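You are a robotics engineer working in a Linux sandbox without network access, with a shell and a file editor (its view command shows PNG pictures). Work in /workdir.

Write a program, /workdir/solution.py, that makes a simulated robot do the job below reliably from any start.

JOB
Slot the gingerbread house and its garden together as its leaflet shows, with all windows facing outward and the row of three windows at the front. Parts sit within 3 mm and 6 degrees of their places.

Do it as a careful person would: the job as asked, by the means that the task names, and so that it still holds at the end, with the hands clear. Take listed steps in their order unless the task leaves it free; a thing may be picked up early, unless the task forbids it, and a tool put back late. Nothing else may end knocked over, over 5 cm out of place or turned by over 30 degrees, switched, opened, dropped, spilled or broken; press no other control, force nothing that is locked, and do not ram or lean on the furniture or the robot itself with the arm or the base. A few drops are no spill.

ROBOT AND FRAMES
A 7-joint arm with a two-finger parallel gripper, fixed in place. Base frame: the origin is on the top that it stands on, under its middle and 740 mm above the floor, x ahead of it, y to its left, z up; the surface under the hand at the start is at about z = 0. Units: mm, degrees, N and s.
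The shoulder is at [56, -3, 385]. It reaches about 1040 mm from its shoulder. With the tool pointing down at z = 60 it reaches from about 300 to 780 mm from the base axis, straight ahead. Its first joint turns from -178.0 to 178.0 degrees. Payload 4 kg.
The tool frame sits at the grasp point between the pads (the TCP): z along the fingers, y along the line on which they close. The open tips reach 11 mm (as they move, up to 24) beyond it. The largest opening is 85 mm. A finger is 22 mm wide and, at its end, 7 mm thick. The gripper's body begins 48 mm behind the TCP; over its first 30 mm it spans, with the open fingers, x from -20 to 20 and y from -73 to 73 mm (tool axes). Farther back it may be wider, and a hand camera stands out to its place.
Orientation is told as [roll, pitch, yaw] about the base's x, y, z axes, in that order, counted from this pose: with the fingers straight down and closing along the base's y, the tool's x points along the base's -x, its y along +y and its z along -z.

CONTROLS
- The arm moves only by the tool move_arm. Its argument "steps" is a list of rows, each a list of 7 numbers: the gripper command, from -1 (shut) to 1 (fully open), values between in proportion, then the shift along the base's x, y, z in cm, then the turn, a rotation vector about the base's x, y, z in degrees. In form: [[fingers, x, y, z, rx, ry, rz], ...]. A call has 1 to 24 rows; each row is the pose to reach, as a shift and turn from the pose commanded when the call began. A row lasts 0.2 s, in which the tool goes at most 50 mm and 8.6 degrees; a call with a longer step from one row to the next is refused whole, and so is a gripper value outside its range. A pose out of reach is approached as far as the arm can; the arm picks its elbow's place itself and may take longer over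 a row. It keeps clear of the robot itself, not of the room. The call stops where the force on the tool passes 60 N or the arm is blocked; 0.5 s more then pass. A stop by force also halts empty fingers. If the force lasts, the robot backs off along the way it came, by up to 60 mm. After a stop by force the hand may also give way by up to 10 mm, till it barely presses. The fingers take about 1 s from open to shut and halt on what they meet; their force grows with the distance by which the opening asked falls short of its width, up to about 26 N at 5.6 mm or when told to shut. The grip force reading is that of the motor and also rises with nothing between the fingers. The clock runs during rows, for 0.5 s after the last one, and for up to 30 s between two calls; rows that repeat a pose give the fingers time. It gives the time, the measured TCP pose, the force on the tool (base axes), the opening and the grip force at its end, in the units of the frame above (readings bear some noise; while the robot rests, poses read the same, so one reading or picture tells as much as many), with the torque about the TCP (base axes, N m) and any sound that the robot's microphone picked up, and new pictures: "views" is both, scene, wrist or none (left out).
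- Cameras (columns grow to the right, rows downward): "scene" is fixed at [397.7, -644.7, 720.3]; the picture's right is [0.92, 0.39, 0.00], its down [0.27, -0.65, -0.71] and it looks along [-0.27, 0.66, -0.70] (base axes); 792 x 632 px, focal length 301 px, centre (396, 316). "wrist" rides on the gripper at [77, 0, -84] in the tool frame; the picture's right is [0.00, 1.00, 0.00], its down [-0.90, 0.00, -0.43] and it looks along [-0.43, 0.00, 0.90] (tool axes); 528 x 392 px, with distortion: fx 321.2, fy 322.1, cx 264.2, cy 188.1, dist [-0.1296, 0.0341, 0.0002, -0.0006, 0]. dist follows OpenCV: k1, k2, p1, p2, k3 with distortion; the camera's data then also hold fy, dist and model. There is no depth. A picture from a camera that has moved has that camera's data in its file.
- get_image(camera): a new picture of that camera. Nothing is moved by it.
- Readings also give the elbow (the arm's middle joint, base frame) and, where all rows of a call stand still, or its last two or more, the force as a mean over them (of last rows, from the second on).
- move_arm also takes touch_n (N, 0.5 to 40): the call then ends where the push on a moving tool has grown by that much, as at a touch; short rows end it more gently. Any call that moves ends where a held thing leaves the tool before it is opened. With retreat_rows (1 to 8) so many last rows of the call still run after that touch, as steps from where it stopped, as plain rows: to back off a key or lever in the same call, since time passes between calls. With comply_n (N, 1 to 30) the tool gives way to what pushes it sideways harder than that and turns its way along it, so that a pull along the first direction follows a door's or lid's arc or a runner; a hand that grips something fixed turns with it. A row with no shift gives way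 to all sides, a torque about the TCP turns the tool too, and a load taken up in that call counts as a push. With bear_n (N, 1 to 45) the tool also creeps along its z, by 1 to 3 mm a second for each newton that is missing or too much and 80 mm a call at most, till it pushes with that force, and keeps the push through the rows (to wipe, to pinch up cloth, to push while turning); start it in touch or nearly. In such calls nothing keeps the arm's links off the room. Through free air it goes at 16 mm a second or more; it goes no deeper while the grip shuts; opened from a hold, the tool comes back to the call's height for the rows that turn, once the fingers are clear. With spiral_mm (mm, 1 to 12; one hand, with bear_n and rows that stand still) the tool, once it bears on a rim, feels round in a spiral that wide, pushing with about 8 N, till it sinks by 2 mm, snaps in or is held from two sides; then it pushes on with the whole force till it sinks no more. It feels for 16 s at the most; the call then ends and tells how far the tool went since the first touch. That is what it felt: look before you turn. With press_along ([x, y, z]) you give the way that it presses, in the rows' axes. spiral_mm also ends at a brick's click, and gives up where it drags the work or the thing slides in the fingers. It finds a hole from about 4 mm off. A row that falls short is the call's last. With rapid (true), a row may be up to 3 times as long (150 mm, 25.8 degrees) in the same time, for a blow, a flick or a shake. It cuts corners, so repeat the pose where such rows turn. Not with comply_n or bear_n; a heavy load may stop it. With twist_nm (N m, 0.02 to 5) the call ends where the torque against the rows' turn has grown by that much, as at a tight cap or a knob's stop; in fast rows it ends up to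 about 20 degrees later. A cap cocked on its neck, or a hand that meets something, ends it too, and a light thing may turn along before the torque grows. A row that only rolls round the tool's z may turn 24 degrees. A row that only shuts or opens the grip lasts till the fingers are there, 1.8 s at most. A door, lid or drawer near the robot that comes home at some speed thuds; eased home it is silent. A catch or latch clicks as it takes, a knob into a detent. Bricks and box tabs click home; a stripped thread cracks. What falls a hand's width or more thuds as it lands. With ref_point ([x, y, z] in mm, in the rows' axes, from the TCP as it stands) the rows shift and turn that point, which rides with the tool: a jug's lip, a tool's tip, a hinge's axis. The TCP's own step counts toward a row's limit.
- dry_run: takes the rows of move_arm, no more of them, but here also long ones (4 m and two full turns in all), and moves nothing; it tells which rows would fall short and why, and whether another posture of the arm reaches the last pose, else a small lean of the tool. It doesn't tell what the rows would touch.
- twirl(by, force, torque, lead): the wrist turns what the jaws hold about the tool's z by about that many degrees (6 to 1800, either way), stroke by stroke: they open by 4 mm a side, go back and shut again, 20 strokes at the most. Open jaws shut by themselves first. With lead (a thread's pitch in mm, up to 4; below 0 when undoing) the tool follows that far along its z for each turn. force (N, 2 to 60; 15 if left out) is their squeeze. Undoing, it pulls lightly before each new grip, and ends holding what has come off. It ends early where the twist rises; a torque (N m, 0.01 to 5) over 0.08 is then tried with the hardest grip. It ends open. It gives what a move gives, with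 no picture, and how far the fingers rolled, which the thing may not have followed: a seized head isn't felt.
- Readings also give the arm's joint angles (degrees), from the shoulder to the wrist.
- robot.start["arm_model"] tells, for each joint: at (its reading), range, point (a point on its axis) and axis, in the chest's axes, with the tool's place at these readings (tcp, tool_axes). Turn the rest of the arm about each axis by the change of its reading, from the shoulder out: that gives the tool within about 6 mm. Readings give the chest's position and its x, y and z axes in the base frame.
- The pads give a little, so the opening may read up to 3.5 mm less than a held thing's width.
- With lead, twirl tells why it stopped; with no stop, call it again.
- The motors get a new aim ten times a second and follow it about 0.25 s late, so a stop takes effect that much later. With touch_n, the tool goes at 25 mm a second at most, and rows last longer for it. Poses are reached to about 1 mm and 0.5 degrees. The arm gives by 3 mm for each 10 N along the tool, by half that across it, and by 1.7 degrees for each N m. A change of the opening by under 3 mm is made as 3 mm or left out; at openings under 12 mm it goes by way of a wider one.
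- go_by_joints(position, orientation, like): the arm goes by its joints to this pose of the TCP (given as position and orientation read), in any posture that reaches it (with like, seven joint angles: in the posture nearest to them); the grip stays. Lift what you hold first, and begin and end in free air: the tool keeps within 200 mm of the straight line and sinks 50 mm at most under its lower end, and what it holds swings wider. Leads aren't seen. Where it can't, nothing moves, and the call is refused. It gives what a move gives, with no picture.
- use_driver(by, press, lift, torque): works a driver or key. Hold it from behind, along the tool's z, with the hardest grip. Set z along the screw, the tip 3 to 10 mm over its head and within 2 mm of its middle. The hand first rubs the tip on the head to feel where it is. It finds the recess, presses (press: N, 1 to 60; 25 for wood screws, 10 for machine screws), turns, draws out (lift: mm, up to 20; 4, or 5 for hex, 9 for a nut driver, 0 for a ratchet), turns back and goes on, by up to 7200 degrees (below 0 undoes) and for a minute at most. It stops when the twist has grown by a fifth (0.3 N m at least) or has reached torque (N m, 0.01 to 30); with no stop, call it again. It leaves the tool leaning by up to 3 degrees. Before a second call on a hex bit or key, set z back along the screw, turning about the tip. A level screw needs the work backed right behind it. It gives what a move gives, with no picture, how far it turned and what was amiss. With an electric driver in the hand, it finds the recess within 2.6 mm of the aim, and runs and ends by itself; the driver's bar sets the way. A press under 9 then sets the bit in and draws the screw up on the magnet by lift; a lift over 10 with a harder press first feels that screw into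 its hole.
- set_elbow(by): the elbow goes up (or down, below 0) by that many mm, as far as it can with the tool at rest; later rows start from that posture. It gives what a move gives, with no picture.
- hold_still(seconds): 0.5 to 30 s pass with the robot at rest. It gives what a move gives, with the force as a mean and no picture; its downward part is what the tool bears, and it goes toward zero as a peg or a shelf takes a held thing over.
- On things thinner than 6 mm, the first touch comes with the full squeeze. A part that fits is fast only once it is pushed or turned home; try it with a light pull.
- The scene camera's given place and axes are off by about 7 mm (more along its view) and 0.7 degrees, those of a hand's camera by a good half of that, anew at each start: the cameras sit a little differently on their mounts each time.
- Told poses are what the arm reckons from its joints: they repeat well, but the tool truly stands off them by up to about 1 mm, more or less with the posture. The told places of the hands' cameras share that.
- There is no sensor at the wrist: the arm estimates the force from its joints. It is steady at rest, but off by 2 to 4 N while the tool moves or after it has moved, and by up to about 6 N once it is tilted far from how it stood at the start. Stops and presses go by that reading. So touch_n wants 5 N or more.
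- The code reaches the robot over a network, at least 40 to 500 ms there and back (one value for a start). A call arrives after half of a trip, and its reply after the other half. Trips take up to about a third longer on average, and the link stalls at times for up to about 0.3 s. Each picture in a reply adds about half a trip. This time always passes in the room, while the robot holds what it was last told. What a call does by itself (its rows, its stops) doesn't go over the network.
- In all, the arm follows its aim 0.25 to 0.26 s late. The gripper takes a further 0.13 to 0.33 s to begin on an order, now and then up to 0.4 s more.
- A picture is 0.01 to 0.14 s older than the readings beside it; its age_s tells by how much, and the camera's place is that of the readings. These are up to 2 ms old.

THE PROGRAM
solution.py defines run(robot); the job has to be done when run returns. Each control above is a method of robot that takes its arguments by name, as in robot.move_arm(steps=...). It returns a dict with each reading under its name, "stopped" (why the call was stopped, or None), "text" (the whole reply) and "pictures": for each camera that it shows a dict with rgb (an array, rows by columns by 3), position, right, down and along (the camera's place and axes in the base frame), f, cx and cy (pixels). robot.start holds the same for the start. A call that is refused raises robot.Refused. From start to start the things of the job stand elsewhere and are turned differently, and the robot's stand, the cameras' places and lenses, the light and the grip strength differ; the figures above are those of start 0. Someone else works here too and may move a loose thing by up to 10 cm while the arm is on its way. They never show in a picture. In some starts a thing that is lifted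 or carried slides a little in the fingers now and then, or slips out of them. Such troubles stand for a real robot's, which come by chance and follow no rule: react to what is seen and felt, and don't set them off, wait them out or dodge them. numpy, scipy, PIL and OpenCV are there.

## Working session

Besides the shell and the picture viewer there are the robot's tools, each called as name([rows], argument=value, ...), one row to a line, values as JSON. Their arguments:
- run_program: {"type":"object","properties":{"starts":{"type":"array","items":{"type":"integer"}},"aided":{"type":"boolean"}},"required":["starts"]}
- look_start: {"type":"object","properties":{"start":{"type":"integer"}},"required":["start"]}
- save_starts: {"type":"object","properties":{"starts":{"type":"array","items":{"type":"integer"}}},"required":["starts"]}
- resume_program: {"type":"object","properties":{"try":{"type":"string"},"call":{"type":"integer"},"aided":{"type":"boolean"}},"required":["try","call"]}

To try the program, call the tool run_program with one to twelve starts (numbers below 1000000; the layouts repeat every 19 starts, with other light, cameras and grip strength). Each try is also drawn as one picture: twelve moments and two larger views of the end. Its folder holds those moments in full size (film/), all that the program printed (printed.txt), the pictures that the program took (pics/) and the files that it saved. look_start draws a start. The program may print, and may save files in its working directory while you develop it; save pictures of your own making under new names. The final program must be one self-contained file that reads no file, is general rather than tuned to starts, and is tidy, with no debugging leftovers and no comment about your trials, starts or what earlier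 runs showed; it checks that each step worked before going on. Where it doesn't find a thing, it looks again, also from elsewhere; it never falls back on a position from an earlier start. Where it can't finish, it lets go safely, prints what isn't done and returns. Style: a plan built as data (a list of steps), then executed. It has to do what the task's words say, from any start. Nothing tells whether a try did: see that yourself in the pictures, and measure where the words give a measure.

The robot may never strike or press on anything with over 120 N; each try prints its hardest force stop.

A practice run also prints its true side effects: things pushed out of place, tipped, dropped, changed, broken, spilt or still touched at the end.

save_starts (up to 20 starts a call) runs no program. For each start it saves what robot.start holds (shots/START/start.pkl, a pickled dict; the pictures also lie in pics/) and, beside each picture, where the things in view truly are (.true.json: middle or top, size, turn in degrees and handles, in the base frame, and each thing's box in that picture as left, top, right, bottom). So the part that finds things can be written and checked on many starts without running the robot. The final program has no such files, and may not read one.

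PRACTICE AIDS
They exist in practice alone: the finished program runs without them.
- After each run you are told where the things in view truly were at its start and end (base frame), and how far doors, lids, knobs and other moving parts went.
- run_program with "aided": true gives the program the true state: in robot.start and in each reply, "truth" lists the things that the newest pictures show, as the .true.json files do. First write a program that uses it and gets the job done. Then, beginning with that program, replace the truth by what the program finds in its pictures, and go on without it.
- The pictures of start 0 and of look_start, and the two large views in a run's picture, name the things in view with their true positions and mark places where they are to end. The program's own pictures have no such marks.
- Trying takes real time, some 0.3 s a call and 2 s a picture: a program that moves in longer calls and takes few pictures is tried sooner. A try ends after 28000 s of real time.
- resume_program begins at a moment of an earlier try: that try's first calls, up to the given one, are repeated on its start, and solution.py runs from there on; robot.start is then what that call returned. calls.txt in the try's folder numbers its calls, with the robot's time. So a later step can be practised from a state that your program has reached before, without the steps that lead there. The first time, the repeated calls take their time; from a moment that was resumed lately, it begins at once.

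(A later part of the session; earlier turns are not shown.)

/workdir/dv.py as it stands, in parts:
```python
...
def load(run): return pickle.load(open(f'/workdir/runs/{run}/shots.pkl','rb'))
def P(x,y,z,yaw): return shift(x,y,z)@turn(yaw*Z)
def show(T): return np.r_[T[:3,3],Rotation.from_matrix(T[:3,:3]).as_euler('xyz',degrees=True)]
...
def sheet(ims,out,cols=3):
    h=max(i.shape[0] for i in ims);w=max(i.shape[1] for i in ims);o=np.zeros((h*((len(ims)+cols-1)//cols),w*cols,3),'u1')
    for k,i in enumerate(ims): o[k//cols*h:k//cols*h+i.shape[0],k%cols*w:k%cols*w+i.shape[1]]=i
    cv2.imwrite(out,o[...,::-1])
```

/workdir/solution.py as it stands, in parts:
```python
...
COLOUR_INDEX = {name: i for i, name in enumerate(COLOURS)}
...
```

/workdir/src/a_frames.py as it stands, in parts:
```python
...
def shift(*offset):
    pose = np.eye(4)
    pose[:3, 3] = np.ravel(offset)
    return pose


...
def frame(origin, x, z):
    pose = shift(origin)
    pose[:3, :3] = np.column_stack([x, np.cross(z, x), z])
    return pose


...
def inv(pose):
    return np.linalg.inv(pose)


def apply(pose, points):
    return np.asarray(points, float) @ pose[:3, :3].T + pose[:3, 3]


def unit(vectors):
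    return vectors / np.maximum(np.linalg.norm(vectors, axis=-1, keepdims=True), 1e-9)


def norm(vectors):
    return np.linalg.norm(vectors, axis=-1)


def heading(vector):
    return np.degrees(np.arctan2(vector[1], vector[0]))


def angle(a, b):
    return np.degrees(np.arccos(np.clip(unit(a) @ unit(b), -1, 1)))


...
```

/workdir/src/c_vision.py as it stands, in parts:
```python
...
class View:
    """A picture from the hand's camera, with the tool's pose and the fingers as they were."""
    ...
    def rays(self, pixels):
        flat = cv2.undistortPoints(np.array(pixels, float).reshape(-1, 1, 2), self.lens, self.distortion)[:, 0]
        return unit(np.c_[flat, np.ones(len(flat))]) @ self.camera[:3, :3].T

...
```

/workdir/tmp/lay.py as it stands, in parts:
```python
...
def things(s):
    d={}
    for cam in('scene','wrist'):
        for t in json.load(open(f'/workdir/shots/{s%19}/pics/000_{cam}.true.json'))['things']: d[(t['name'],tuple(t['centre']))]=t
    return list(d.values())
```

```bash
cd /workdir; cat src/e_arm.py; cat tmp/ex8.py | tail -80; cat tmp/rec.py; cat tmp/data.py; cat dv.py
```

```text
# ---------------------------------------------------------------- the arm

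FULL_OPENING = 85.2


class Linkage:
    """The arm with its elbow held up. A posture is: swing, lean, bend, twist, wrist and roll."""

    LOW = np.array([-165, -60, 14, -85, 10, -168])
    HIGH = np.array([165, 110, 143, 85, 112, 168])

    def __init__(self, start):
        model = start['arm_model']
        points = np.array(list(model['point']) + [model['tcp']]) @ np.array(start['chest axes']) + start['chest position']
        self.shoulder = np.r_[points[0, :2], points[1, 2]]
        self.upper, self.fore, self.hand = norm(points[[3, 5, 7]] - points[[1, 3, 5]])

    def posture(self, tool):
        wrist = apply(tool, -self.hand * Z) - self.shoulder
        cosine = (wrist @ wrist - self.upper ** 2 - self.fore ** 2) / (2 * self.upper * self.fore)
        bend = np.arccos(np.clip(cosine, -1, 1))
        lean = angle(wrist, Z) - heading((self.upper + self.fore * np.cos(bend), self.fore * np.sin(bend)))
        forearm = turn(heading(wrist) * Z) @ turn((lean + np.degrees(bend)) * Y)
        rest = (inv(forearm) @ tool)[:3, :3]
        return np.array([heading(wrist), lean, np.degrees(bend), heading(rest[:, 2]), angle(rest[:, 2], Z),
                         heading(rest[2] * [1, -1, 0])])

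    def joints(self, posture):
        """The elbow's and the wrist's place, and the tool's pose."""
        swing, lean, bend, twist, wrist, roll = posture
        elbow = shift(self.shoulder) @ turn(swing * Z) @ turn(lean * Y) @ shift(self.upper * Z)
        middle = elbow @ turn(bend * Y) @ shift(self.fore * Z)
        return elbow[:3, 3], middle[:3, 3], middle @ turn(twist * Z) @ turn(wrist * Y) @ turn((roll + 180) * Z) @ shift(self.hand * Z)

    def margin(self, tool):
        """How far the nearest joint is from its end at this pose; below 0 it is out of reach."""
        posture = self.posture(tool)
        return min((posture - self.LOW).min(), (self.HIGH - posture).min())

    def sweep(self, a, b):
        """Poses from a to b along which every joint turns evenly."""
        first, last = self.posture(a), self.posture(b)
        count = int(abs(last - first).max() / 8) + 1
        return [self.joints(posture)[2] for posture in np.linspace(first, last, count + 1)[1:-1]] + [b]


class Arm:
    """Moves the tool by poses, and keeps the last reply."""

    def __init__(self, robot):
        self.robot, self.reply = robot, robot.start
        self.linkage = Linkage(robot.start)
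        self.aim, self.opening = self.pose, FULL_OPENING

    @property
    def pose(self):
        return tool_pose(self.reply)

    def follow(self, poses, speed=1., hold=0, opening=None, look=False, **options):
        """Go through the poses in straight lines. Returns whether nothing stopped the arm."""
        self.opening = self.opening if opening is None else min(opening, FULL_OPENING)
        rows = [self.aim]
        for pose in poses:
            start, way = rows[-1], six_of(inv(rows[-1]) @ pose)
            count = int(max(norm(way[:3]) / 45, norm(way[3:]) / 8) / speed) + 1
            rows += [blend(start, pose, k / count) for k in range(1, count + 1)]
        rows = rows[1:] + rows[-1:] * hold
        for first in range(0, len(rows), 20):
            batch = rows[first:first + 20]
            steps = [[2 * self.opening / FULL_OPENING - 1, *(row - self.aim)[:3, 3] / 10, *six_of(row @ inv(self.aim))[3:]]
                     for row in batch]
            if look and first + 20 >= len(rows):
                options['views'] = 'wrist'
            self.reply = self.robot.move_arm(steps=np.array(steps).tolist(), **options)
            self.aim = batch[-1]
            error = six_of(inv(self.aim) @ self.pose)
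            if self.reply['stopped'] or 'out of reach' in self.reply['text'] or norm(error[:3]) > 6:
                self.aim = self.pose
                return False
        return True

    def raise_elbow(self):
        elbow = self.linkage.joints(self.linkage.posture(self.pose))[0]
        if norm(elbow - self.reply['elbow']) > 90:
            self.reply = self.robot.set_elbow(by=float(np.clip(elbow[2] - self.reply['elbow'][2], 5, 200) + 20))


def camera_pose(target, distance, bearing, dip):
    """A camera that looks at a point, along this bearing and so far below the level."""
    return shift(target) @ turn(bearing * Z) @ turn(dip * Y) @ frame((0, 0, 0), Y, X) @ shift(-distance * Z)


def run(robot):
    robot=Rec(robot);a=Arm(robot);L=a.linkage;mount=told_mount(robot.start)
    np.set_printoptions(precision=1,suppress=True,linewidth=200)
    def go(C,z=0):
        T=C@inv(mount);p=L.posture(T)
        if L.margin(T)<0: print('skip',p);return
        like=[p[0],p[1],0,p[2],-p[3],p[4],-p[5]];t=a.reply['time_s'];j0=np.array(a.reply['joint angles'])
        try: a.reply=robot.go_by_joints(position=T[:3,3].tolist(),orientation=Rotation.from_matrix((T@inv(TOOL_DOWN))[:3,:3]).as_euler('xyz',degrees=True).tolist(),like=like)
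        except robot.Refused as e: print('refused',e,j0,np.array(like));return
        j=np.array(a.reply['joint angles'])
        if VERB: print(round(a.reply['time_s']-t,1),round(abs(j-j0).max()),j-like,six_of(inv(T)@a.pose),a.reply['stopped'])
        a.aim=T;a.follow([],hold=1,look=True)
        return View(a.reply,mount)
    def ring(r,h,az): return camera_pose(apply(turn(az*Z),(r,0,0)),h,az+180,90)
    az0=heading(a.pose[:3,3]);B=None;VERB=abs(az0)<1
    a.follow([shift(0,0,max(0,350-a.pose[2,3]))@a.pose])
    for k in (0,1,-1,2,-2,3):
        v=go(ring(430,470,az0+40*k),350)
        F=[fit([v],SHAPES['base'],g,[9,9,9,1,1,9],spans=(14,7,3)) for g in search([v],SHAPES['base'],np.eye(4),keep=4)]
        f=max(F,key=lambda f:f.quality,default=None)
        if f and f.quality>.5 and f.count>300: B=f.pose;break
    az=heading(B[:3,3]);n=len(robot.shots)
    for d in (-100,-60,-20,20,60,100): go(ring(430,470,az+d),350)
    for d in (62,37,12,-12,-37,-62): go(ring(730,420,az+d),300)
    for bearing,dip in ((120,90),(100,50),(20,65),(-60,90),(-100,50),(60,90)):
        go(camera_pose(apply(B,(0,0,24)),330,az+bearing,dip),300)
    print(n,round(f.quality,2));robot.save()
import pickle as _p
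class Rec:
    def __init__(s,r): s.r=r;s.start=r.start;s.Refused=r.Refused;s.shots=[];s.log=[]
    def __getattr__(s,n):
        def f(**k):
            o=getattr(s.r,n)(**k)
            if 'wrist' in (o.get('pictures') or {}): s.shots.append(o)
            s.log.append((n,k,{a:b for a,b in o.items() if a!='pictures'}))
            return o
        return f
    def save(s): _p.dump(s.shots,open('shots.pkl','wb'));_p.dump(s.log,open('log.pkl','wb'))
exec(open('/workdir/dv.py').read())
RUNS=['014_start%d'%s for s in (0,3,4,7,10,13)]+['015_start%d'%s for s in (16,18,9)]
KIND={'gingerbread base':'base','gingerbread gable':'gable','gingerbread front wall':'front_wall','gingerbread back wall':'back_wall','gingerbread roof':'roof','chimney stack':'stack','wafer chimney pot':'pot','biscuit railing':'railing','iced biscuit door':'door','gingerbread bay window':'bay','tree trunk biscuit':'trunk','tree crown biscuit':'crown','liquorice lamp post':'lamp'}
def truth(S):
    d={}
    for s in S:
        T=s['truth'];T=T['things'] if isinstance(T,dict) else T
        for t in T: d[t['name'],tuple(t['centre'])]=t
    out=[]
    for t in d.values():
        k=KIND.get(t['name'],'pillar_box' if 'pillar' in t['name'] or 'post box' in t['name'] else t['name'])
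        p=P(*t['centre'][:2],t['foot_top_z'][0],t['yaw'])
        out.append((k,p@shift(0,2,0) if k=='roof' else p))
    return out
def calib(S,mount,B):
    for spans in ((20,10,4),(4,2)):
        V=[View(s,mount) for s in S];obs=[]
        for v in V:
            f=fit([v],SHAPES['base'],B,[9,9,9,2,2,2],spans=spans)
            if f.quality>.5 and f.count>250: obs.append((v.tool,inv(v.camera)@f.pose,f.spread+np.diag([.3,.3,.3,.1,.1,.06])**2))
        def res(p): return np.array([np.linalg.solve(np.linalg.cholesky(c),six_of(inv(B@motion(p[6:]))@T@mount@motion(p[:6])@o)) for T,o,c in obs])
        r=least_squares(lambda p:np.r_[res(p).ravel(),p[:6]/[6,6,6,1,1,1],(B@motion(p[6:]))[2,3]/1],np.zeros(12));mount=mount@motion(r.x[:6]);B=B@motion(r.x[6:])
    return mount,B,len(obs),res(0*r.x).std(0)
import sys,pickle,numpy as np,time,json,os
np.set_printoptions(precision=2,suppress=True,linewidth=160)
exec(compile(''.join(open(f'/workdir/src/{n}.py').read() for n in ('a_frames','b_shapes','c_vision','c_search','e_arm')),'all','exec'))
def load(run): return pickle.load(open(f'/workdir/runs/{run}/shots.pkl','rb'))
def P(x,y,z,yaw): return shift(x,y,z)@turn(yaw*Z)
def show(T): return np.r_[T[:3,3],Rotation.from_matrix(T[:3,:3]).as_euler('xyz',degrees=True)]
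def draw(view,items,others=(),floor=-1e9,sc=3,crop=True,size=None):
    im=cv2.resize((np.clip(view.rgb,0,1)**.8*255).astype('u1'),None,fx=sc,fy=sc,interpolation=cv2.INTER_CUBIC);allp=[]
    for shape,pose in items:
        d=due_edges(view,shape,pose,list(others)+[i for i in items if i[1] is not pose],floor)
        if not d: continue
        off,w=find_edges(view,*d[1:],3);ok=(w*(abs(off)<1.2)).max(1)>.2
        for p,k in zip(d[1],ok): cv2.circle(im,tuple(np.round(((p+.5)*sc-.5)*8).astype(int)),10,(0,255,0) if k else (255,0,255),-1,cv2.LINE_AA,3)
        allp+=list(d[1])
    if crop and allp:
        a=np.array(allp);c=(a.min(0)+a.max(0))/2;h=(a.max(0)-a.min(0)).max()/2+12
        im=cv2.getRectSubPix(im,(int(2*h*sc),)*2,tuple(c*sc))
    if size: im=cv2.resize(im,(size,size) if crop else (size,int(size*392/528)),interpolation=cv2.INTER_AREA if im.shape[1]>size else cv2.INTER_CUBIC)
    return im[::-1,::-1]
def sheet(ims,out,cols=3):
    h=max(i.shape[0] for i in ims);w=max(i.shape[1] for i in ims);o=np.zeros((h*((len(ims)+cols-1)//cols),w*cols,3),'u1')
    for k,i in enumerate(ims): o[k//cols*h:k//cols*h+i.shape[0],k%cols*w:k%cols*w+i.shape[1]]=i
    cv2.imwrite(out,o[...,::-1])
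```

```bash
cd /workdir; ls pics start0/pics runs runs/014_start0 runs/014_start0/pics; cat tmp/t9.py; cat tmp/lay.py; python -c "
import json;d=json.load(open('shots/0/pics/000_scene.true.json'));print(json.dumps(d)[:2500])"
```

```text
pics:

runs:
002_start1
003_start1
004_start1
005_start1
006_start1
007_start1
008_start1
009_start1
010_start20
011_start39
012_start1
013_start1
014_start0
014_start10
014_start13
014_start16
014_start18
014_start3
014_start4
014_start7
015_start16
015_start18
015_start9

runs/014_start0:
calls.txt
film
film.png
log.pkl
pics
printed.txt
shots.pkl
solution.py

runs/014_start0/pics:
000_scene.json
000_scene.png
000_wrist.json
000_wrist.png
002_wrist.json
002_wrist.png
004_wrist.json
004_wrist.png
006_wrist.json
006_wrist.png
007_wrist.json
007_wrist.png
009_wrist.json
009_wrist.png
010_wrist.json
010_wrist.png
012_wrist.json
012_wrist.png
013_wrist.json
013_wrist.png
016_wrist.json
016_wrist.png
017_wrist.json
017_wrist.png
019_wrist.json
019_wrist.png
020_wrist.json
020_wrist.png
022_wrist.json
022_wrist.png
025_wrist.json
025_wrist.png
028_wrist.json
028_wrist.png
032_wrist.json
032_wrist.png
037_wrist.json
037_wrist.png
040_wrist.json
040_wrist.png

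start0/pics:
000_scene.json
000_scene.png
000_wrist.json
000_wrist.png
exec(open('/workdir/tmp/data.py').read())
C=pickle.load(open('tmp/cal.pkl','rb'))
ims=[]
for r in RUNS[int(sys.argv[1]):int(sys.argv[2])]:
    S=load(r);T=truth(S);m,B=C[r];V=[View(s,m) for s in S];sc=[(SHAPES['base'],B)];line=r+'\n'
    def place(p): return np.array([[p[0,3],p[1,3],heading(p[:3,0])]])
    def find(k,n,z=0,floor=0,places=None,on=True,rad=680):
        global line
        t=time.time();F=Finder(SHAPES[k],shift(0,0,z),floor,on)
        if places is None:
            def allowed(g):
                ok=norm(g-B[:2,3])<rad
                for s,p in sc:
                    l=apply(inv(p),at_height(g,0));ok&=~((l>s.low)&(l<s.high))[:,:2].all(1)
                return ok
            g=np.concatenate([F.guesses(v,allowed) for v in V[1:-6]])
        else: g=places
        G=F.best(V[1:-6],g,2*n+2,1 if places is None else .2)
        if k=='rack': G=[G[0]@turn(a*Z) for a in (0,90,180,270)]
        t1=time.time();out=[]
        for p in G:
            vs=sorted(V,key=lambda v:norm(v.camera[:3,3]-p[:3,3])+1e3*(1-v.shows(v.project(apply(p,SHAPES[k].spot[:30]))).mean()))[:3]
            f=fit(vs,SHAPES[k],p,[5,5,1,.3,.3,10],sc,floor-.1,spans=(5,3) if SHAPES[k].radius<150 else (12,6,3));out.append((F.likeness(V[1:-6],place(f.pose))[0],f))
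        out.sort(key=lambda o:-o[0]*o[1].quality);res=[];txt=''
        for l,f in out:
            if any(norm((f.pose-q)[:2,3])<SHAPES[k].radius*.4 for q in res): 
                if k in('roof','bay','door','rack') or 'wall' in k: txt+=f' (alt {l:.2f}/{f.quality:.2f})' if txt.count('alt')<len(res)<=n else ''
                continue
            if len(res)>n: break
            res.append(f.pose);e=[six_of(inv(p)@f.pose) for kk,p in T if kk==k];e=min(e,key=lambda e:norm(e[:2]),default=None)
            txt+=f' {"|" if len(res)>n else ""}{l:.2f}/{f.quality:.2f}'+('' if e is None or len(res)>n else f'[{norm(e[:2]):.0f},{e[5]:.0f}]')
        line+=f' {k}:{txt} {t1-t:.1f}+{time.time()-t1:.1f}s;'
        for p in res[:n]: sc.append((SHAPES[k],p))
        return res[0] if res else None
    t0=time.time()
    R=find('rack',1);find('leaflet',2,rad=1000);find('strip',1);find('roof',2)
    for k,n in (('bay',1),('stack',2),('pillar_box',1),('pot',2)): find(k,n)
    St=[p for s,p in sc if s is SHAPES['strip']][0]
    find('lamp',1,5,26,np.concatenate([place(St@shift(x,0,0)) for x in (-55,0,55)]),False)
    pl=np.concatenate([place(R@shift(x,y,0)@turn(a*Z)) for y in GROOVES for x in range(-140,141,3) for a in (0,180)])
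    for k,n in (('gable',2),('front_wall',1),('back_wall',1),('trunk',1),('crown',1),('railing',2),('door',1)): find(k,n,5,16,pl,False)
    print(line,round(time.time()-t0))
    v=min(V[:-6],key=lambda v:norm(v.camera[:2,3]-apply(B,(270,150,0))[:2]));ims.append(draw(v,sc,crop=False,size=528,sc=1))
    pickle.dump([(k,p) for s,p in sc for k in SHAPES if SHAPES[k] is s],open(f'tmp/found_{r}.pkl','wb'))
sheet(ims,f'tmp/m{sys.argv[1]}.png')
import json,numpy as np
def things(s):
    d={}
    for cam in('scene','wrist'):
        for t in json.load(open(f'/workdir/shots/{s%19}/pics/000_{cam}.true.json'))['things']: d[(t['name'],tuple(t['centre']))]=t
    return list(d.values())
{"time_s": 0.0, "things": [{"name": "gingerbread base", "centre": [384.0, -123.0, 12.0], "size": [254.0, 254.0, 24.0], "yaw": 44.0, "tilt": 0, "foot_top_z": [0.0, 24.0], "box": [409, 334, 538, 437]}, {"name": "gingerbread gable", "centre": [13.0, -300.0, 95.0], "size": [132.0, 8.0, 179.0], "yaw": 27.0, "tilt": 0, "foot_top_z": [5.0, 184.0], "box": [290, 339, 343, 384]}, {"name": "gingerbread gable", "centre": [151.0, -228.0, 95.0], "size": [132.0, 8.0, 179.0], "yaw": 27.0, "tilt": 0, "foot_top_z": [5.0, 184.0], "box": [350, 336, 401, 381]}, {"name": "gingerbread front wall", "centre": [55.0, -386.0, 60.0], "size": [148.0, 8.0, 109.0], "yaw": 27.0, "tilt": 0, "foot_top_z": [5.0, 114.0], "box": [272, 389, 344, 418]}, {"name": "gingerbread back wall", "centre": [197.0, -312.0, 60.0], "size": [148.0, 8.0, 109.0], "yaw": 27.0, "tilt": 0, "foot_top_z": [5.0, 114.0], "box": [344, 385, 409, 414]}, {"name": "gingerbread roof", "centre": [552.0, -7.0, 14.0], "size": [160.0, 80.0, 27.0], "yaw": -54.0, "tilt": 0, "foot_top_z": [0.0, 27.0], "box": [510, 343, 563, 394]}, {"name": "chimney stack", "centre": [751.0, 129.0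, 15.0], "size": [27.0, 31.0, 29.0], "yaw": 139.0, "tilt": 0, "foot_top_z": [0.0, 29.0], "box": [604, 344, 622, 359]}, {"name": "wafer chimney pot", "centre": [609.0, 102.0, 15.0], "size": [12.0, 12.0, 30.0], "yaw": -84.0, "tilt": 0, "foot_top_z": [0.0, 30.0], "box": [557, 339, 564, 348]}, {"name": "biscuit railing", "centre": [113.0, -541.0, 24.0], "size": [50.0, 8.0, 38.0], "yaw": 27.0, "tilt": 0, "foot_top_z": [5.0, 43.0], "box": [279, 481, 307, 492]}, {"name": "gingerbread roof", "centre": [489.0, 133.0, 14.0], "size": [160.0, 80.0, 27.0], "yaw": 45.0, "tilt": 0, "foot_top_z": [0.0, 27.0], "box": [494, 315, 548, 344]}, {"name": "chimney stack", "centre": [754.0, 59.0, 15.0], "size": [27.0, 31.0, 29.0], "yaw": -146.0, "tilt": 0, "foot_top_z": [0.0, 29.0], "box": [606, 362, 626, 377]}, {"name": "wafer chimney pot", "centre": [699.0, -38.0, 15.0], "size": [12.0, 12.0, 30.0], "yaw": -79.0, "tilt": 0, "foot_top_z": [0.0, 30.0], "box": [591, 386, 600, 396]}, {"name": "biscuit railing", "centre": [202.0, -495.0, 24.0], "size": [50.0, 8.0, 38.0], "yaw": 27.0, "tilt": 0, "foot_top_z": [5.0, 43.0], "box": [329, 477, 355, 488]}, {"name": "iced biscuit door", "centre": [291.0, -449.0, 39.0], "size": [28.0, 8.0, 68.0], "yaw": 27.0, "tilt": 0, "foot_top_z": [5.0, 73.0], "box": [383, 469, 397, 484]}, {"name": "gingerbread bay window", "centre": [822.0, 19.0, 28.0], 
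```

View /workdir/start0/pics/000_scene.png

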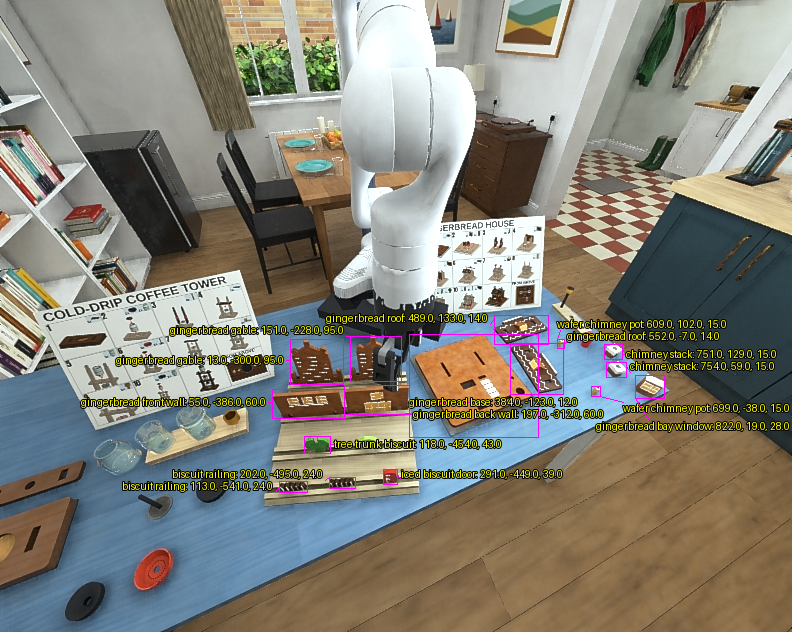

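```bash
cd /workdir; cat > tmp/t11.py <<'E'
exec(open('/workdir/tmp/data.py').read())
exec(open('/workdir/tmp/lay.py').read())
for s in range(19):
    T=things(s)
    b=[t for t in T if t['name']=='gingerbread base']
    st=pickle.load(open(f'shots/{s}/start.pkl','rb'))
    if not b: print(s,'no base',[t['name'] for t in T][:5]);continue
    b=b[0];B=P(*b['centre'][:2],0,b['yaw'])
    g=[t for t in T if 'front wall' in t['name']]
    R=P(*g[0]['centre'][:2],0,g[0]['yaw'])@shift(80,-35,0) if g else np.eye(4)
    print(s,'B',b['centre'][:2],b['yaw'],'r%.0f az%.0f'%(norm(B[:2,3]),heading(B[:2,3])),'robot in B',apply(inv(B),(0,0,0))[:2].round(),'rack in B',show(inv(B)@R)[[0,1,5]].round(), 'start',np.round(st['position']))
E
python tmp/t11.py; ls runs/00[345]*/pics | head -60
```

```text
0 B [384.0, -123.0] 44.0 r403 az-18 robot in B [-191.  355.] rack in B [-353.  -18.  -17.] start [ 287. -379.  342.]
1 B [454.0, -160.0] 49.0 r481 az-19 robot in B [-177.  448.] rack in B [-327.   71.   -2.] start [   7. -460.  277.]
2 B [410.0, -156.0] 40.0 r439 az-21 robot in B [-214.  383.] rack in B [-338.   -7.    9.] start [ 385. -318.  326.]
3 B [177.0, 387.0] 134.0 r426 az65 robot in B [-155.  396.] rack in B [-340.    7.   11.] start [541. -42. 318.]
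4 B [392.0, -131.0] 45.0 r413 az-18 robot in B [-185.  370.] rack in B [-337.   17.  -14.] start [  45. -458.  307.]
5 B [124.0, 420.0] 135.0 r438 az74 robot in B [-209.  385.] rack in B [-331.    9.   -2.] start [542.  46. 309.]
6 B [469.0, -59.0] 38.0 r473 az-7 robot in B [-333.  335.] rack in B [-349.  -44.    8.] start [  97. -449.  328.]
7 B [124.0, 378.0] 138.0 r398 az72 robot in B [-161.  364.] rack in B [-311.  -27.   -3.] start [468.  88. 351.]
8 B [323.0, 290.0] 82.0 r434 az42 robot in B [-332.  279.] rack in B [-336. -134.   11.] start [310. 339. 348.]
9 B [381.0, 266.0] 90.0 r465 az35 robot in B [-266.  381.] rack in B [-323.  -24.    5.] start [544.  -6. 274.]
10 B [398.0, 271.0] 98.0 r482 az34 robot in B [-213.  432.] rack in B [-330.   53.  -12.] start [450.  94. 352.]
11 B [400.0, -132.0] 52.0 r421 az-18 robot in B [-142.  396.] rack in B [-358.   49.  -10.] start [ 369. -369.  340.]
12 B [393.0, 284.0] 87.0 r485 az36 robot in B [-304.  378.] rack in B [-327.  -20.   -1.] start [295. 381. 322.]
13 B [365.0, -127.0] 37.0 r386 az-19 robot in B [-215.  321.] rack in B [-342.  -65.    3.] start [   5. -489.  324.]
14 B [331.0, 289.0] 86.0 r439 az41 robot in B [-311.  310.] rack in B [-356.  -89.   -3.] start [451. 177. 329.]
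15 B [392.0, -131.0] 45.0 r413 az-18 robot in B [-185.  370.] rack in B [-343.   -4.  -18.] start [ 130. -450.  254.]
16 B [468.0, -78.0] 44.0 r474 az-9 robot in B [-282.  381.] rack in B [-343.   -1.    3.] start [558.  -5. 319.]
17 B [336.0, 281.0] 86.0 r438 az40 robot in B [-304.  316.] rack in B [-321.  -70.   -0.] start [438. 301. 274.]
18 B [191.0, 332.0] 134.0 r383 az60 robot in B [-106.  368.] rack in B [-375.   -5.    9.] start [367. 385. 343.]
runs/003_start1/pics:
000_scene.json
000_scene.png
000_wrist.json
000_wrist.png
005_scene.json
005_scene.png
005_wrist.json
005_wrist.png
006_wrist.json
006_wrist.png
007_wrist.json
007_wrist.png
008_wrist.json
008_wrist.png
010_wrist.json
010_wrist.png
011_wrist.json
011_wrist.png
012_wrist.json
012_wrist.png
013_wrist.json
013_wrist.png
015_wrist.json
015_wrist.png
016_wrist.json
016_wrist.png
017_wrist.json
017_wrist.png
019_wrist.json
019_wrist.png
020_wrist.json
020_wrist.png

runs/004_start1/pics:
000_scene.json
000_scene.png
000_wrist.json
000_wrist.png
004_scene.json
004_scene.png
004_wrist.json
004_wrist.png
005_wrist.json
005_wrist.png
006_wrist.json
006_wrist.png
007_wrist.json
007_wrist.png
009_wrist.json
009_wrist.png
010_wrist.json
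010_wrist.png
011_wrist.json
011_wrist.png
012_wrist.json
012_wrist.png
014_wrist.json
014_wrist.png
015_wrist.json
```

```bash
cd /workdir; cat tmp/mont.py; python - <<'E'
import cv2,glob,numpy as np
fs=sorted(glob.glob('runs/004_start1/pics/*_wrist.png'))+sorted(glob.glob('runs/003_start1/pics/*_wrist.png'))
ims=[]
for f in fs[:30]:
    im=cv2.resize(cv2.imread(f),(264,196));cv2.putText(im,f[5:8]+'/'+f[-13:-10],(3,14),0,.5,(0,0,255),2);ims.append(im)
while len(ims)%6: ims.append(0*ims[0])
cv2.imwrite('tmp/a.png',np.vstack([np.hstack(ims[i:i+6]) for i in range(0,len(ims),6)]))
E
```

```text
import sys,pickle,numpy as np
from PIL import Image
def mont(ims,out,cols=2,scale=1.5,rot=0):
    ims=[Image.fromarray(np.asarray(i)).rotate(rot) for i in ims]
    w,h=[int(x*scale) for x in ims[0].size]
    o=Image.new('RGB',(w*cols,h*((len(ims)+cols-1)//cols)))
    for i,m in enumerate(ims): o.paste(m.resize((w,h),Image.LANCZOS),((i%cols)*w,(i//cols)*h))
    o.save(out)
```

View /workdir/tmp/a.png

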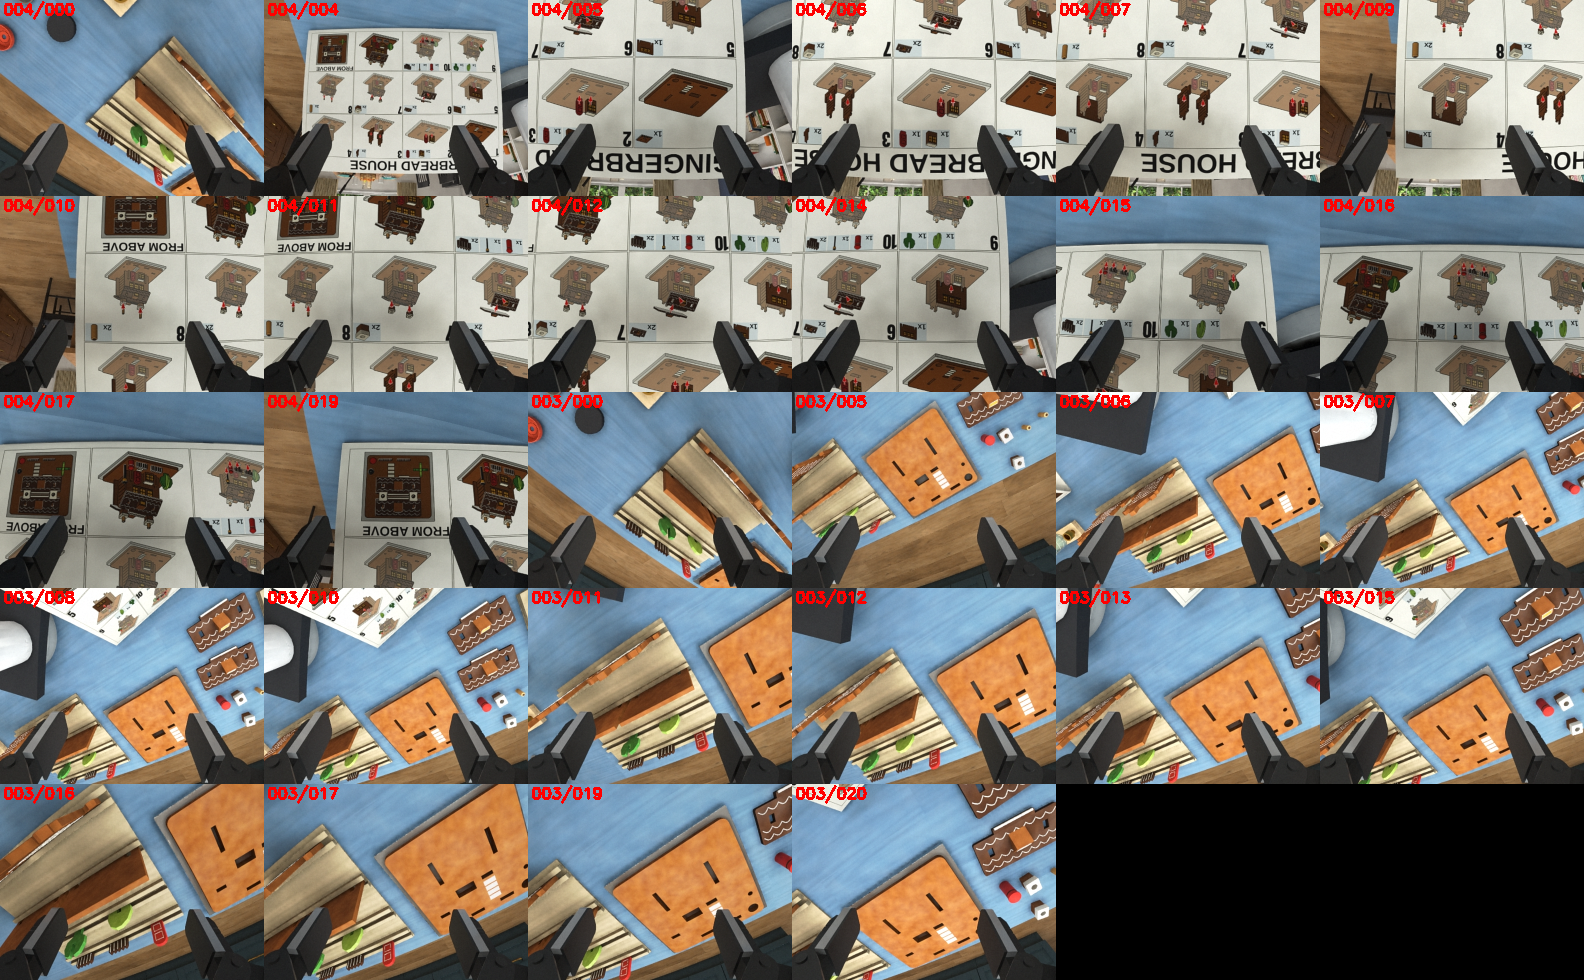

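```bash
cd /workdir; python - <<'E'
import cv2,numpy as np
a=cv2.imread('runs/004_start1/pics/017_wrist.png')[::-1,::-1]
b=cv2.imread('runs/004_start1/pics/015_wrist.png')[::-1,::-1]
im=np.vstack([cv2.resize(x[120:300,60:520],None,fx=3,fy=3,interpolation=cv2.INTER_CUBIC) for x in (a,b)])
cv2.imwrite('tmp/a.png',(255*(im/255.)**.7).astype('u1'))
E
```

```text
(no output)
```

View /workdir/tmp/a.png

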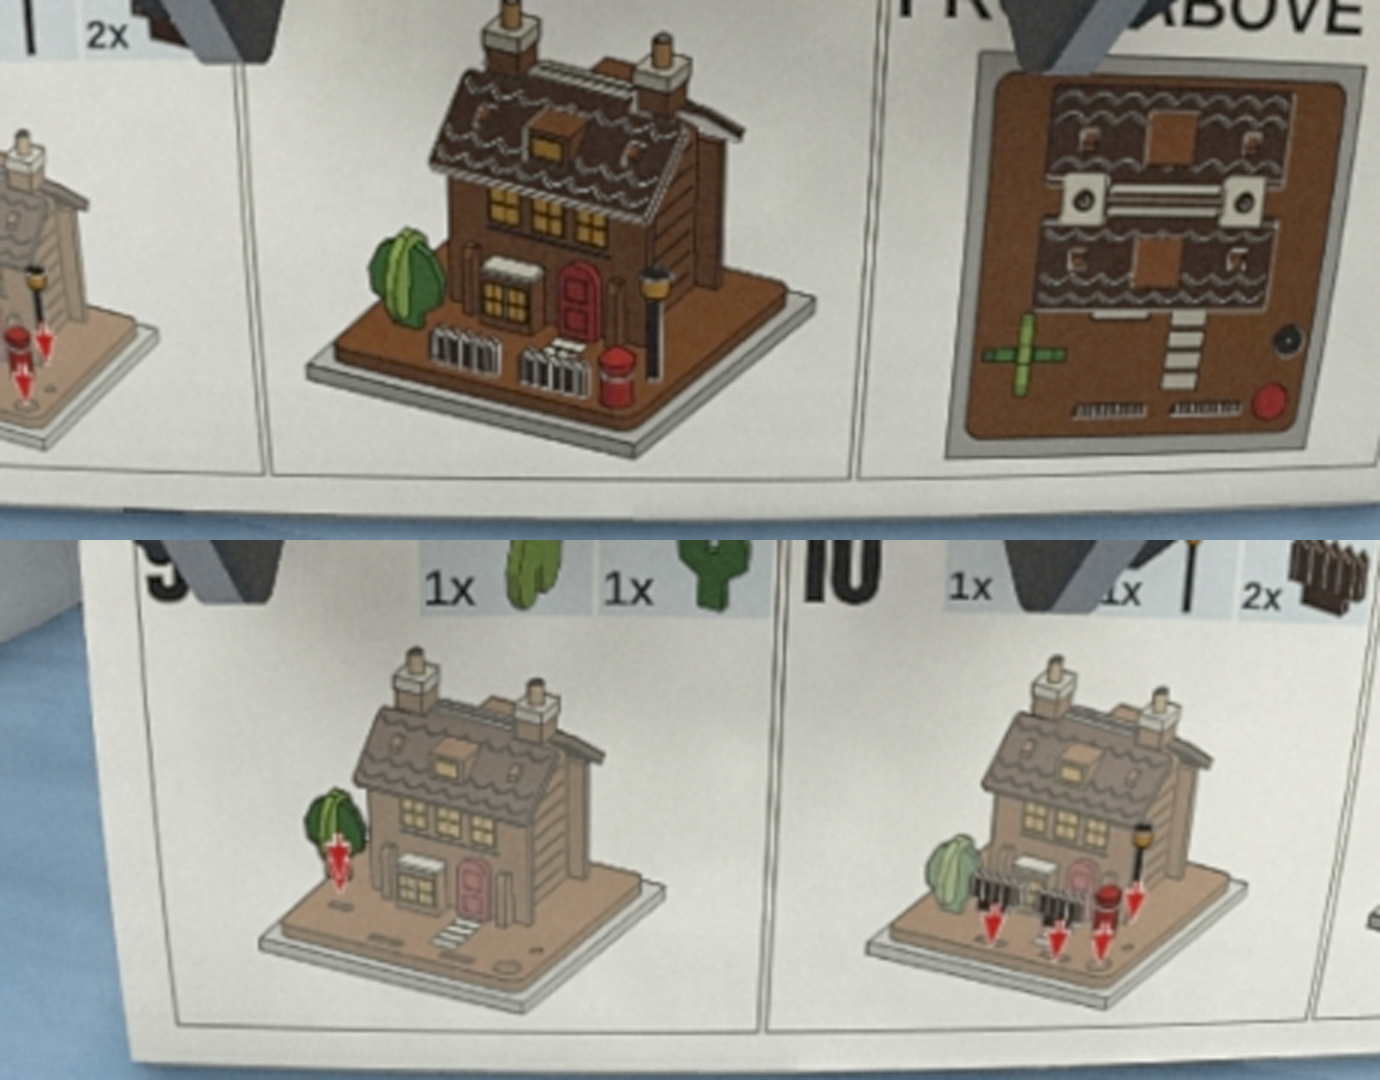

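```bash
cd /workdir; cat > tmp/t12.py <<'E'
exec(open('/workdir/tmp/data.py').read())
C=pickle.load(open('tmp/cal.pkl','rb'))
ims=[]
for r in ('014_start0','015_start9','014_start3'):
    S=load(r);m,B=C[r];V=[View(s,m) for s in S]
    print(r,len(V))
    for i,v in enumerate(V):
        w=(v.maps[COLOUR_INDEX['icing']]>.5).mean()
        if w>.06:
            im=(v.rgb*255).astype('u1').copy();cv2.putText(im,f'{r[4:]}:{i}',(5,20),0,.7,(255,0,0),2);ims.append(im)
print(len(ims))
sheet(ims[:12],'tmp/a.png',3)
E
python tmp/t12.py
```

```text
014_start0 18
015_start9 17
014_start3 19
36
```

View /workdir/tmp/a.png

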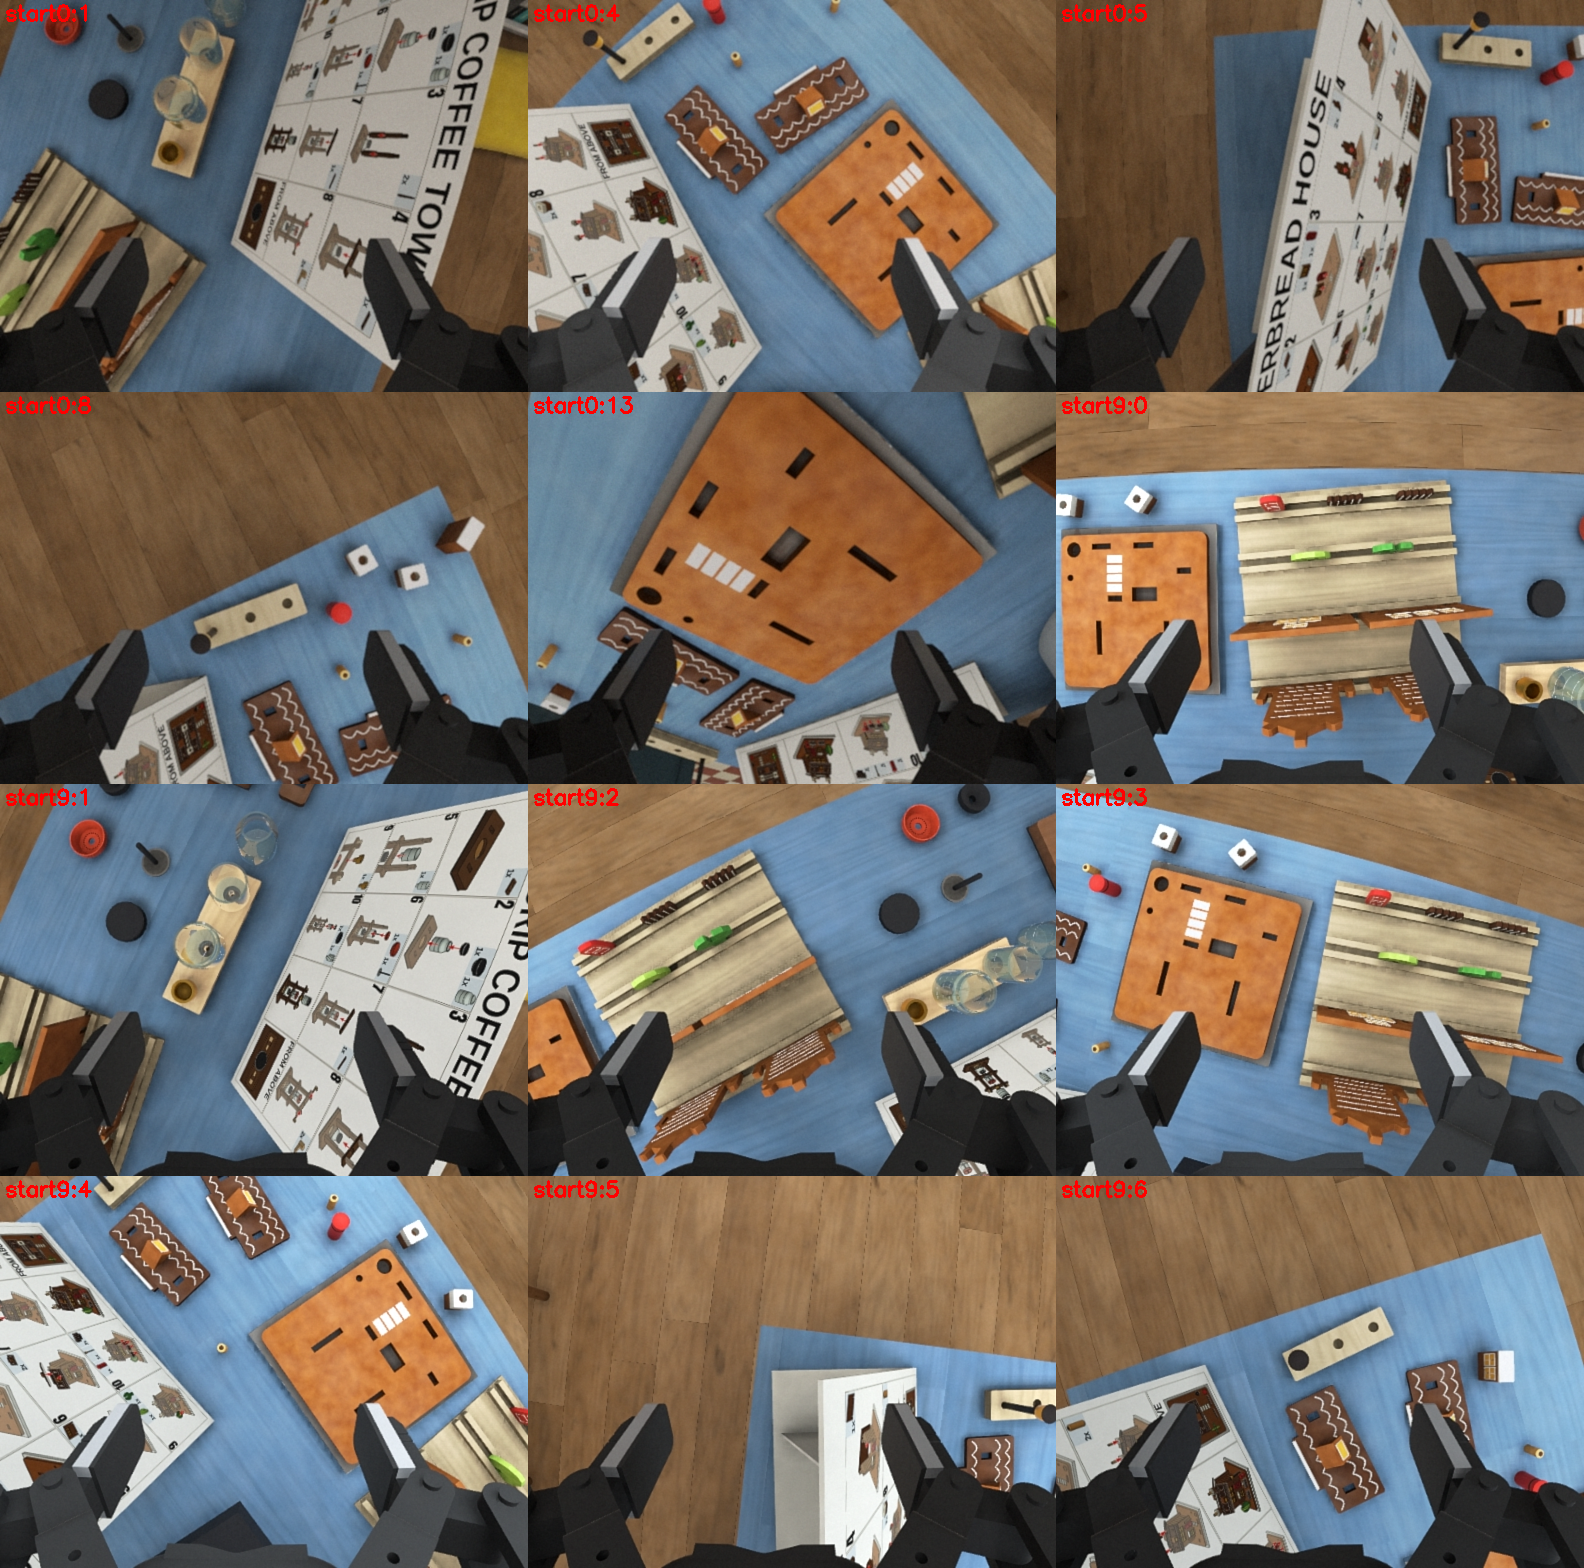

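```bash
cd /workdir; cat > tmp/t12.py <<'E'
exec(open('/workdir/tmp/data.py').read())
C=pickle.load(open('tmp/cal.pkl','rb'))
def onz(v,p,z):
    r=v.rays([p])[0];e=v.camera[:3,3];return e+r*(z-e[2])/r[2]
for r,i,a,b,top in (('014_start0',4,(104,105),(234,348),None),('015_start9',4,(68,14),(213,245),(5,(292,205)))):
    S=load(r);m,B=C[r];V=[View(s,m) for s in S]
    A,Bb=onz(V[i],a,3),onz(V[i],b,3);print(A,Bb,norm(A-Bb))
    L=frame((A+Bb)/2*[1,1,0],unit(A-Bb),Z)
    print('in base',show(inv(B)@L))
    if top:
        v=V[top[0]];print(apply(inv(L),onz(v,(387,193),3)))
        for z in (240,260,280,300,320): print(z,apply(inv(L),onz(v,top[1],z)))
        print('stand corner',apply(inv(L),onz(v,(245,195),3)))
E
python tmp/t12.py
```

```text
[541.59 263.12   3.  ] [180.65  50.75   3.  ] 418.7814256111032
in base [179.66 215.27   0.85   0.11   0.   -13.91]
[149.81 750.69   3.  ] [137.7  317.13   3.  ] 433.7303390382002
in base [267.49 236.81   0.5    0.14  -0.02  -1.55]
[194.96  65.67   3.  ]
240 [171.01 212.83 240.  ]
260 [171.85 214.7  260.  ]
280 [172.69 216.56 280.  ]
300 [173.54 218.43 300.  ]
320 [174.38 220.29 320.  ]
stand corner [165.22 254.13   3.  ]
```

```bash
cd /workdir; cat > tmp/t12.py <<'E'
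exec(open('/workdir/tmp/data.py').read())
import glob
print(glob.glob('runs/004_start1/*'),np.load('tmp/he5.npy'))
def V(n):
    d=json.load(open(f'runs/004_start1/pics/{n:03d}_wrist.json'));rgb=cv2.imread(f'runs/004_start1/pics/{n:03d}_wrist.png')[...,::-1]
    return d,rgb
d,_=V(4);print(d)
def rays(d,px):
    K=np.array([[d['f'],0,d['cx']],[0,d['fy'],d['cy']],[0,0,1]]);f=cv2.undistortPoints(np.array(px,float).reshape(-1,1,2),K,np.array(d['dist']))[:,0]
    return unit(np.c_[f,np.ones(len(f))]@np.array([d['right'],d['down'],d['along']]))
sift=cv2.SIFT_create();pts=[]
ns=[5,6,7,9,10,11,12,14,15,16,17,19]
for a,b in zip(ns,ns[1:]):
    (d1,i1),(d2,i2)=V(a),V(b);k1,e1=sift.detectAndCompute(i1.copy(),None);k2,e2=sift.detectAndCompute(i2.copy(),None)
    for m,n in cv2.BFMatcher().knnMatch(e1,e2,2):
        if m.distance<.6*n.distance:
            r1,r2=rays(d1,[k1[m.queryIdx].pt])[0],rays(d2,[k2[m.trainIdx].pt])[0];p1,p2=np.array(d1['position']),np.array(d2['position'])
            t=np.linalg.lstsq(np.c_[r1,-r2],p2-p1,rcond=None)[0]
            if norm(p1+t[0]*r1-p2-t[1]*r2)<2 and 150<t[0]<330: pts.append(p1+t[0]*r1)
pts=np.array(pts);k=np.ones(len(pts),bool)
for lim in (40,20,10,5,3):
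    c=pts[k].mean(0);n=np.linalg.svd(pts[k]-c)[2][2];k=abs((pts-c)@n)<lim
n*=np.sign(n[2]);print(k.sum(),len(k),'tilt',angle(n,Z))
x=unit(np.cross(Z,n));y=np.cross(n,x)
for px in ((92,60),(465,58),(55,340),(510,340)):
    r=rays(d,[px])[0];p=np.array(d['position']);q=p+r*((c-p)@n)/(r@n);print(px,q,(q-c)@x,(q-c)@y)
cv2.imwrite('tmp/a.png',V(4)[1][...,::-1])
E
python tmp/t12.py
```

```text
['runs/004_start1/film', 'runs/004_start1/calls.txt', 'runs/004_start1/solution.py', 'runs/004_start1/printed.txt', 'runs/004_start1/shots.pkl', 'runs/004_start1/pics', 'runs/004_start1/film.png'] [ 4.55  0.14  8.41  0.02 -0.15 -0.61]
{'position': [564.7, 107.0, 319.6], 'right': [-0.5613, -0.8276, 0.0008], 'down': [-0.4755, 0.3234, 0.8181], 'along': [-0.6774, 0.4588, -0.5751], 'f': 321.2, 'cx': 264.2, 'cy': 188.1, 'fy': 322.1, 'dist': [-0.1296, 0.0341, 0.0002, -0.0006, 0], 'model': 'radial', 'age_s': 0.101}
1074 1134 tilt 59.83134668313027
(92, 60) [510.98 375.31   7.92] 181.6452361874953 -133.56643157625376
(465, 58) [281.55  27.43   9.21] -235.079483928035 -132.0839885982783
(55, 340) [400.61 485.08 270.31] 212.77998307307678 169.93154660825763
(510, 340) [134.74  84.45 274.16] -268.03506672345276 174.38432311090864
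```

```bash
cd /workdir; cat > tmp/t12.py <<'E'
exec(open('/workdir/tmp/data.py').read())
C=pickle.load(open('tmp/cal.pkl','rb'))
def onz(v,p,z):
    r=v.rays([p])[0];e=v.camera[:3,3];return e+r*(z-e[2])/r[2]
r='015_start9';S=load(r);m,B=C[r];V=[View(s,m) for s in S]
for i,p in ((4,(68,14)),(4,(213,245)),(5,(387,193)),(6,(149,191))): print(i,V[i].camera[:3,3],V[i].camera[:3,2],onz(V[i],p,5),S[i]['stopped'],S[i]['pictures']['wrist']['age_s'])
print(open(f'runs/{r}/printed.txt').read()[-1500:])
E
python tmp/t12.py
```

```text
4 [247.51 343.82 477.38] [ 0. -0. -1.] [150.22 748.97   5.  ] None 0.021
4 [247.51 343.82 477.38] [ 0. -0. -1.] [138.16 317.24   5.  ] None 0.021
5 [-81.45 719.16 427.21] [-0. -0. -1.] [ 82.78 730.57   5.  ] None 0.041
6 [229.62 686.52 427.11] [-0. -0. -1.] [ 81.74 729.98   5.  ] None 0.027
 None
3.3 36 [-1.8  0.1 -1.5 -0.2 -0.3  0.3  0.6] [ 0.3 -0.5 -0.1 -0.1 -0.2 -0.2] None
3.6 51 [-1.9  0.  -1.6  0.  -0.5  0.   0.9] [-0.4 -0.2  0.  -0.2 -0.1 -0.2] None
3.3 46 [-3.5  0.1 -3.2  0.  -0.4 -0.2  0.8] [ 0.  -0.7 -0.2 -0.   0.1 -0.3] None
refused it found no way there; nothing moved [ 63.6  -4.7  -3.1 126.1   8.5  33.8 -17.6] [107.5   1.    0.  120.7   9.5  33.8 -19.3]
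refused it found no way there; nothing moved [ 63.6  -4.7  -3.1 126.1   8.5  33.8 -17.6] [142.9   5.4   0.  115.9   6.   33.7 -12.2]
5.0 57 [ 0.2  0.   0.5  0.3 -0.6 -0.4  0.2] [-0.7 -0.1  0.7  0.   0.1  0.2] None
2.6 25 [-0.1 -0.1  0.2  0.2 -0.6 -0.3  0.4] [ 0.1 -0.1 -0.1  0.2  0.1  0.2] None
2.5 26 [-0.1  0.   0.  -0.1  0.   0.   0.1] [ 0.6 -0.1 -0.4 -0.   0.  -0.1] None
2.5 26 [ 0.3  0.   0.9  0.  -1.6  0.   1.8] [-0.1  0.6  0.1  0.2 -0.1 -0.2] None
2.5 28 [ 0.2 -0.1  0.7 -0.  -1.   0.2  1.1] [-0.4  0.5 -0.4  0.  -0.1 -0. ] None
2.6 28 [-0.3  0.1 -0.1 -0.  -0.3 -0.   0.4] [ 0.3  0.3 -0.   0.2  0.   0.1] None
7.4 120 [ 0.6  0.   1.  -0.3 -1.   0.   1. ] [-0.5 -0.4 -0.5 -0.2 -0.2  0.2] None
4.5 63 [ 0.  -0.1  0.  -0.   0.3 -0.1 -0.1] [ 0.1 -0.3  0.  -0.1  0.2 -0. ] None
6.9 109 [ 1.5 -0.1  2.1  0.2 -1.1 -0.3  1.3] [ 0.3  0.2  0.4  0.1 -0.1 -0.1] None
16.4 301 [-2.1  0.3 -3.4 -0.3  2.1 -0.3 -1.7] [ 0.3  0.1 -0.1  0.1  0.  -0. ] None
6.3 94 [-0.7  0.1 -0.9 -0.1  0.6  0.1 -0.3] [ 0.2 -0.3  0.4  0.  -0.1 -0.1] None
10.9 191 [ 1.  -0.1  2.   0.1 -1.1 -0.5  1.3] [-0.5 -0.3 -0.1  0.1 -0.2 -0.2] None
1 0.68
```

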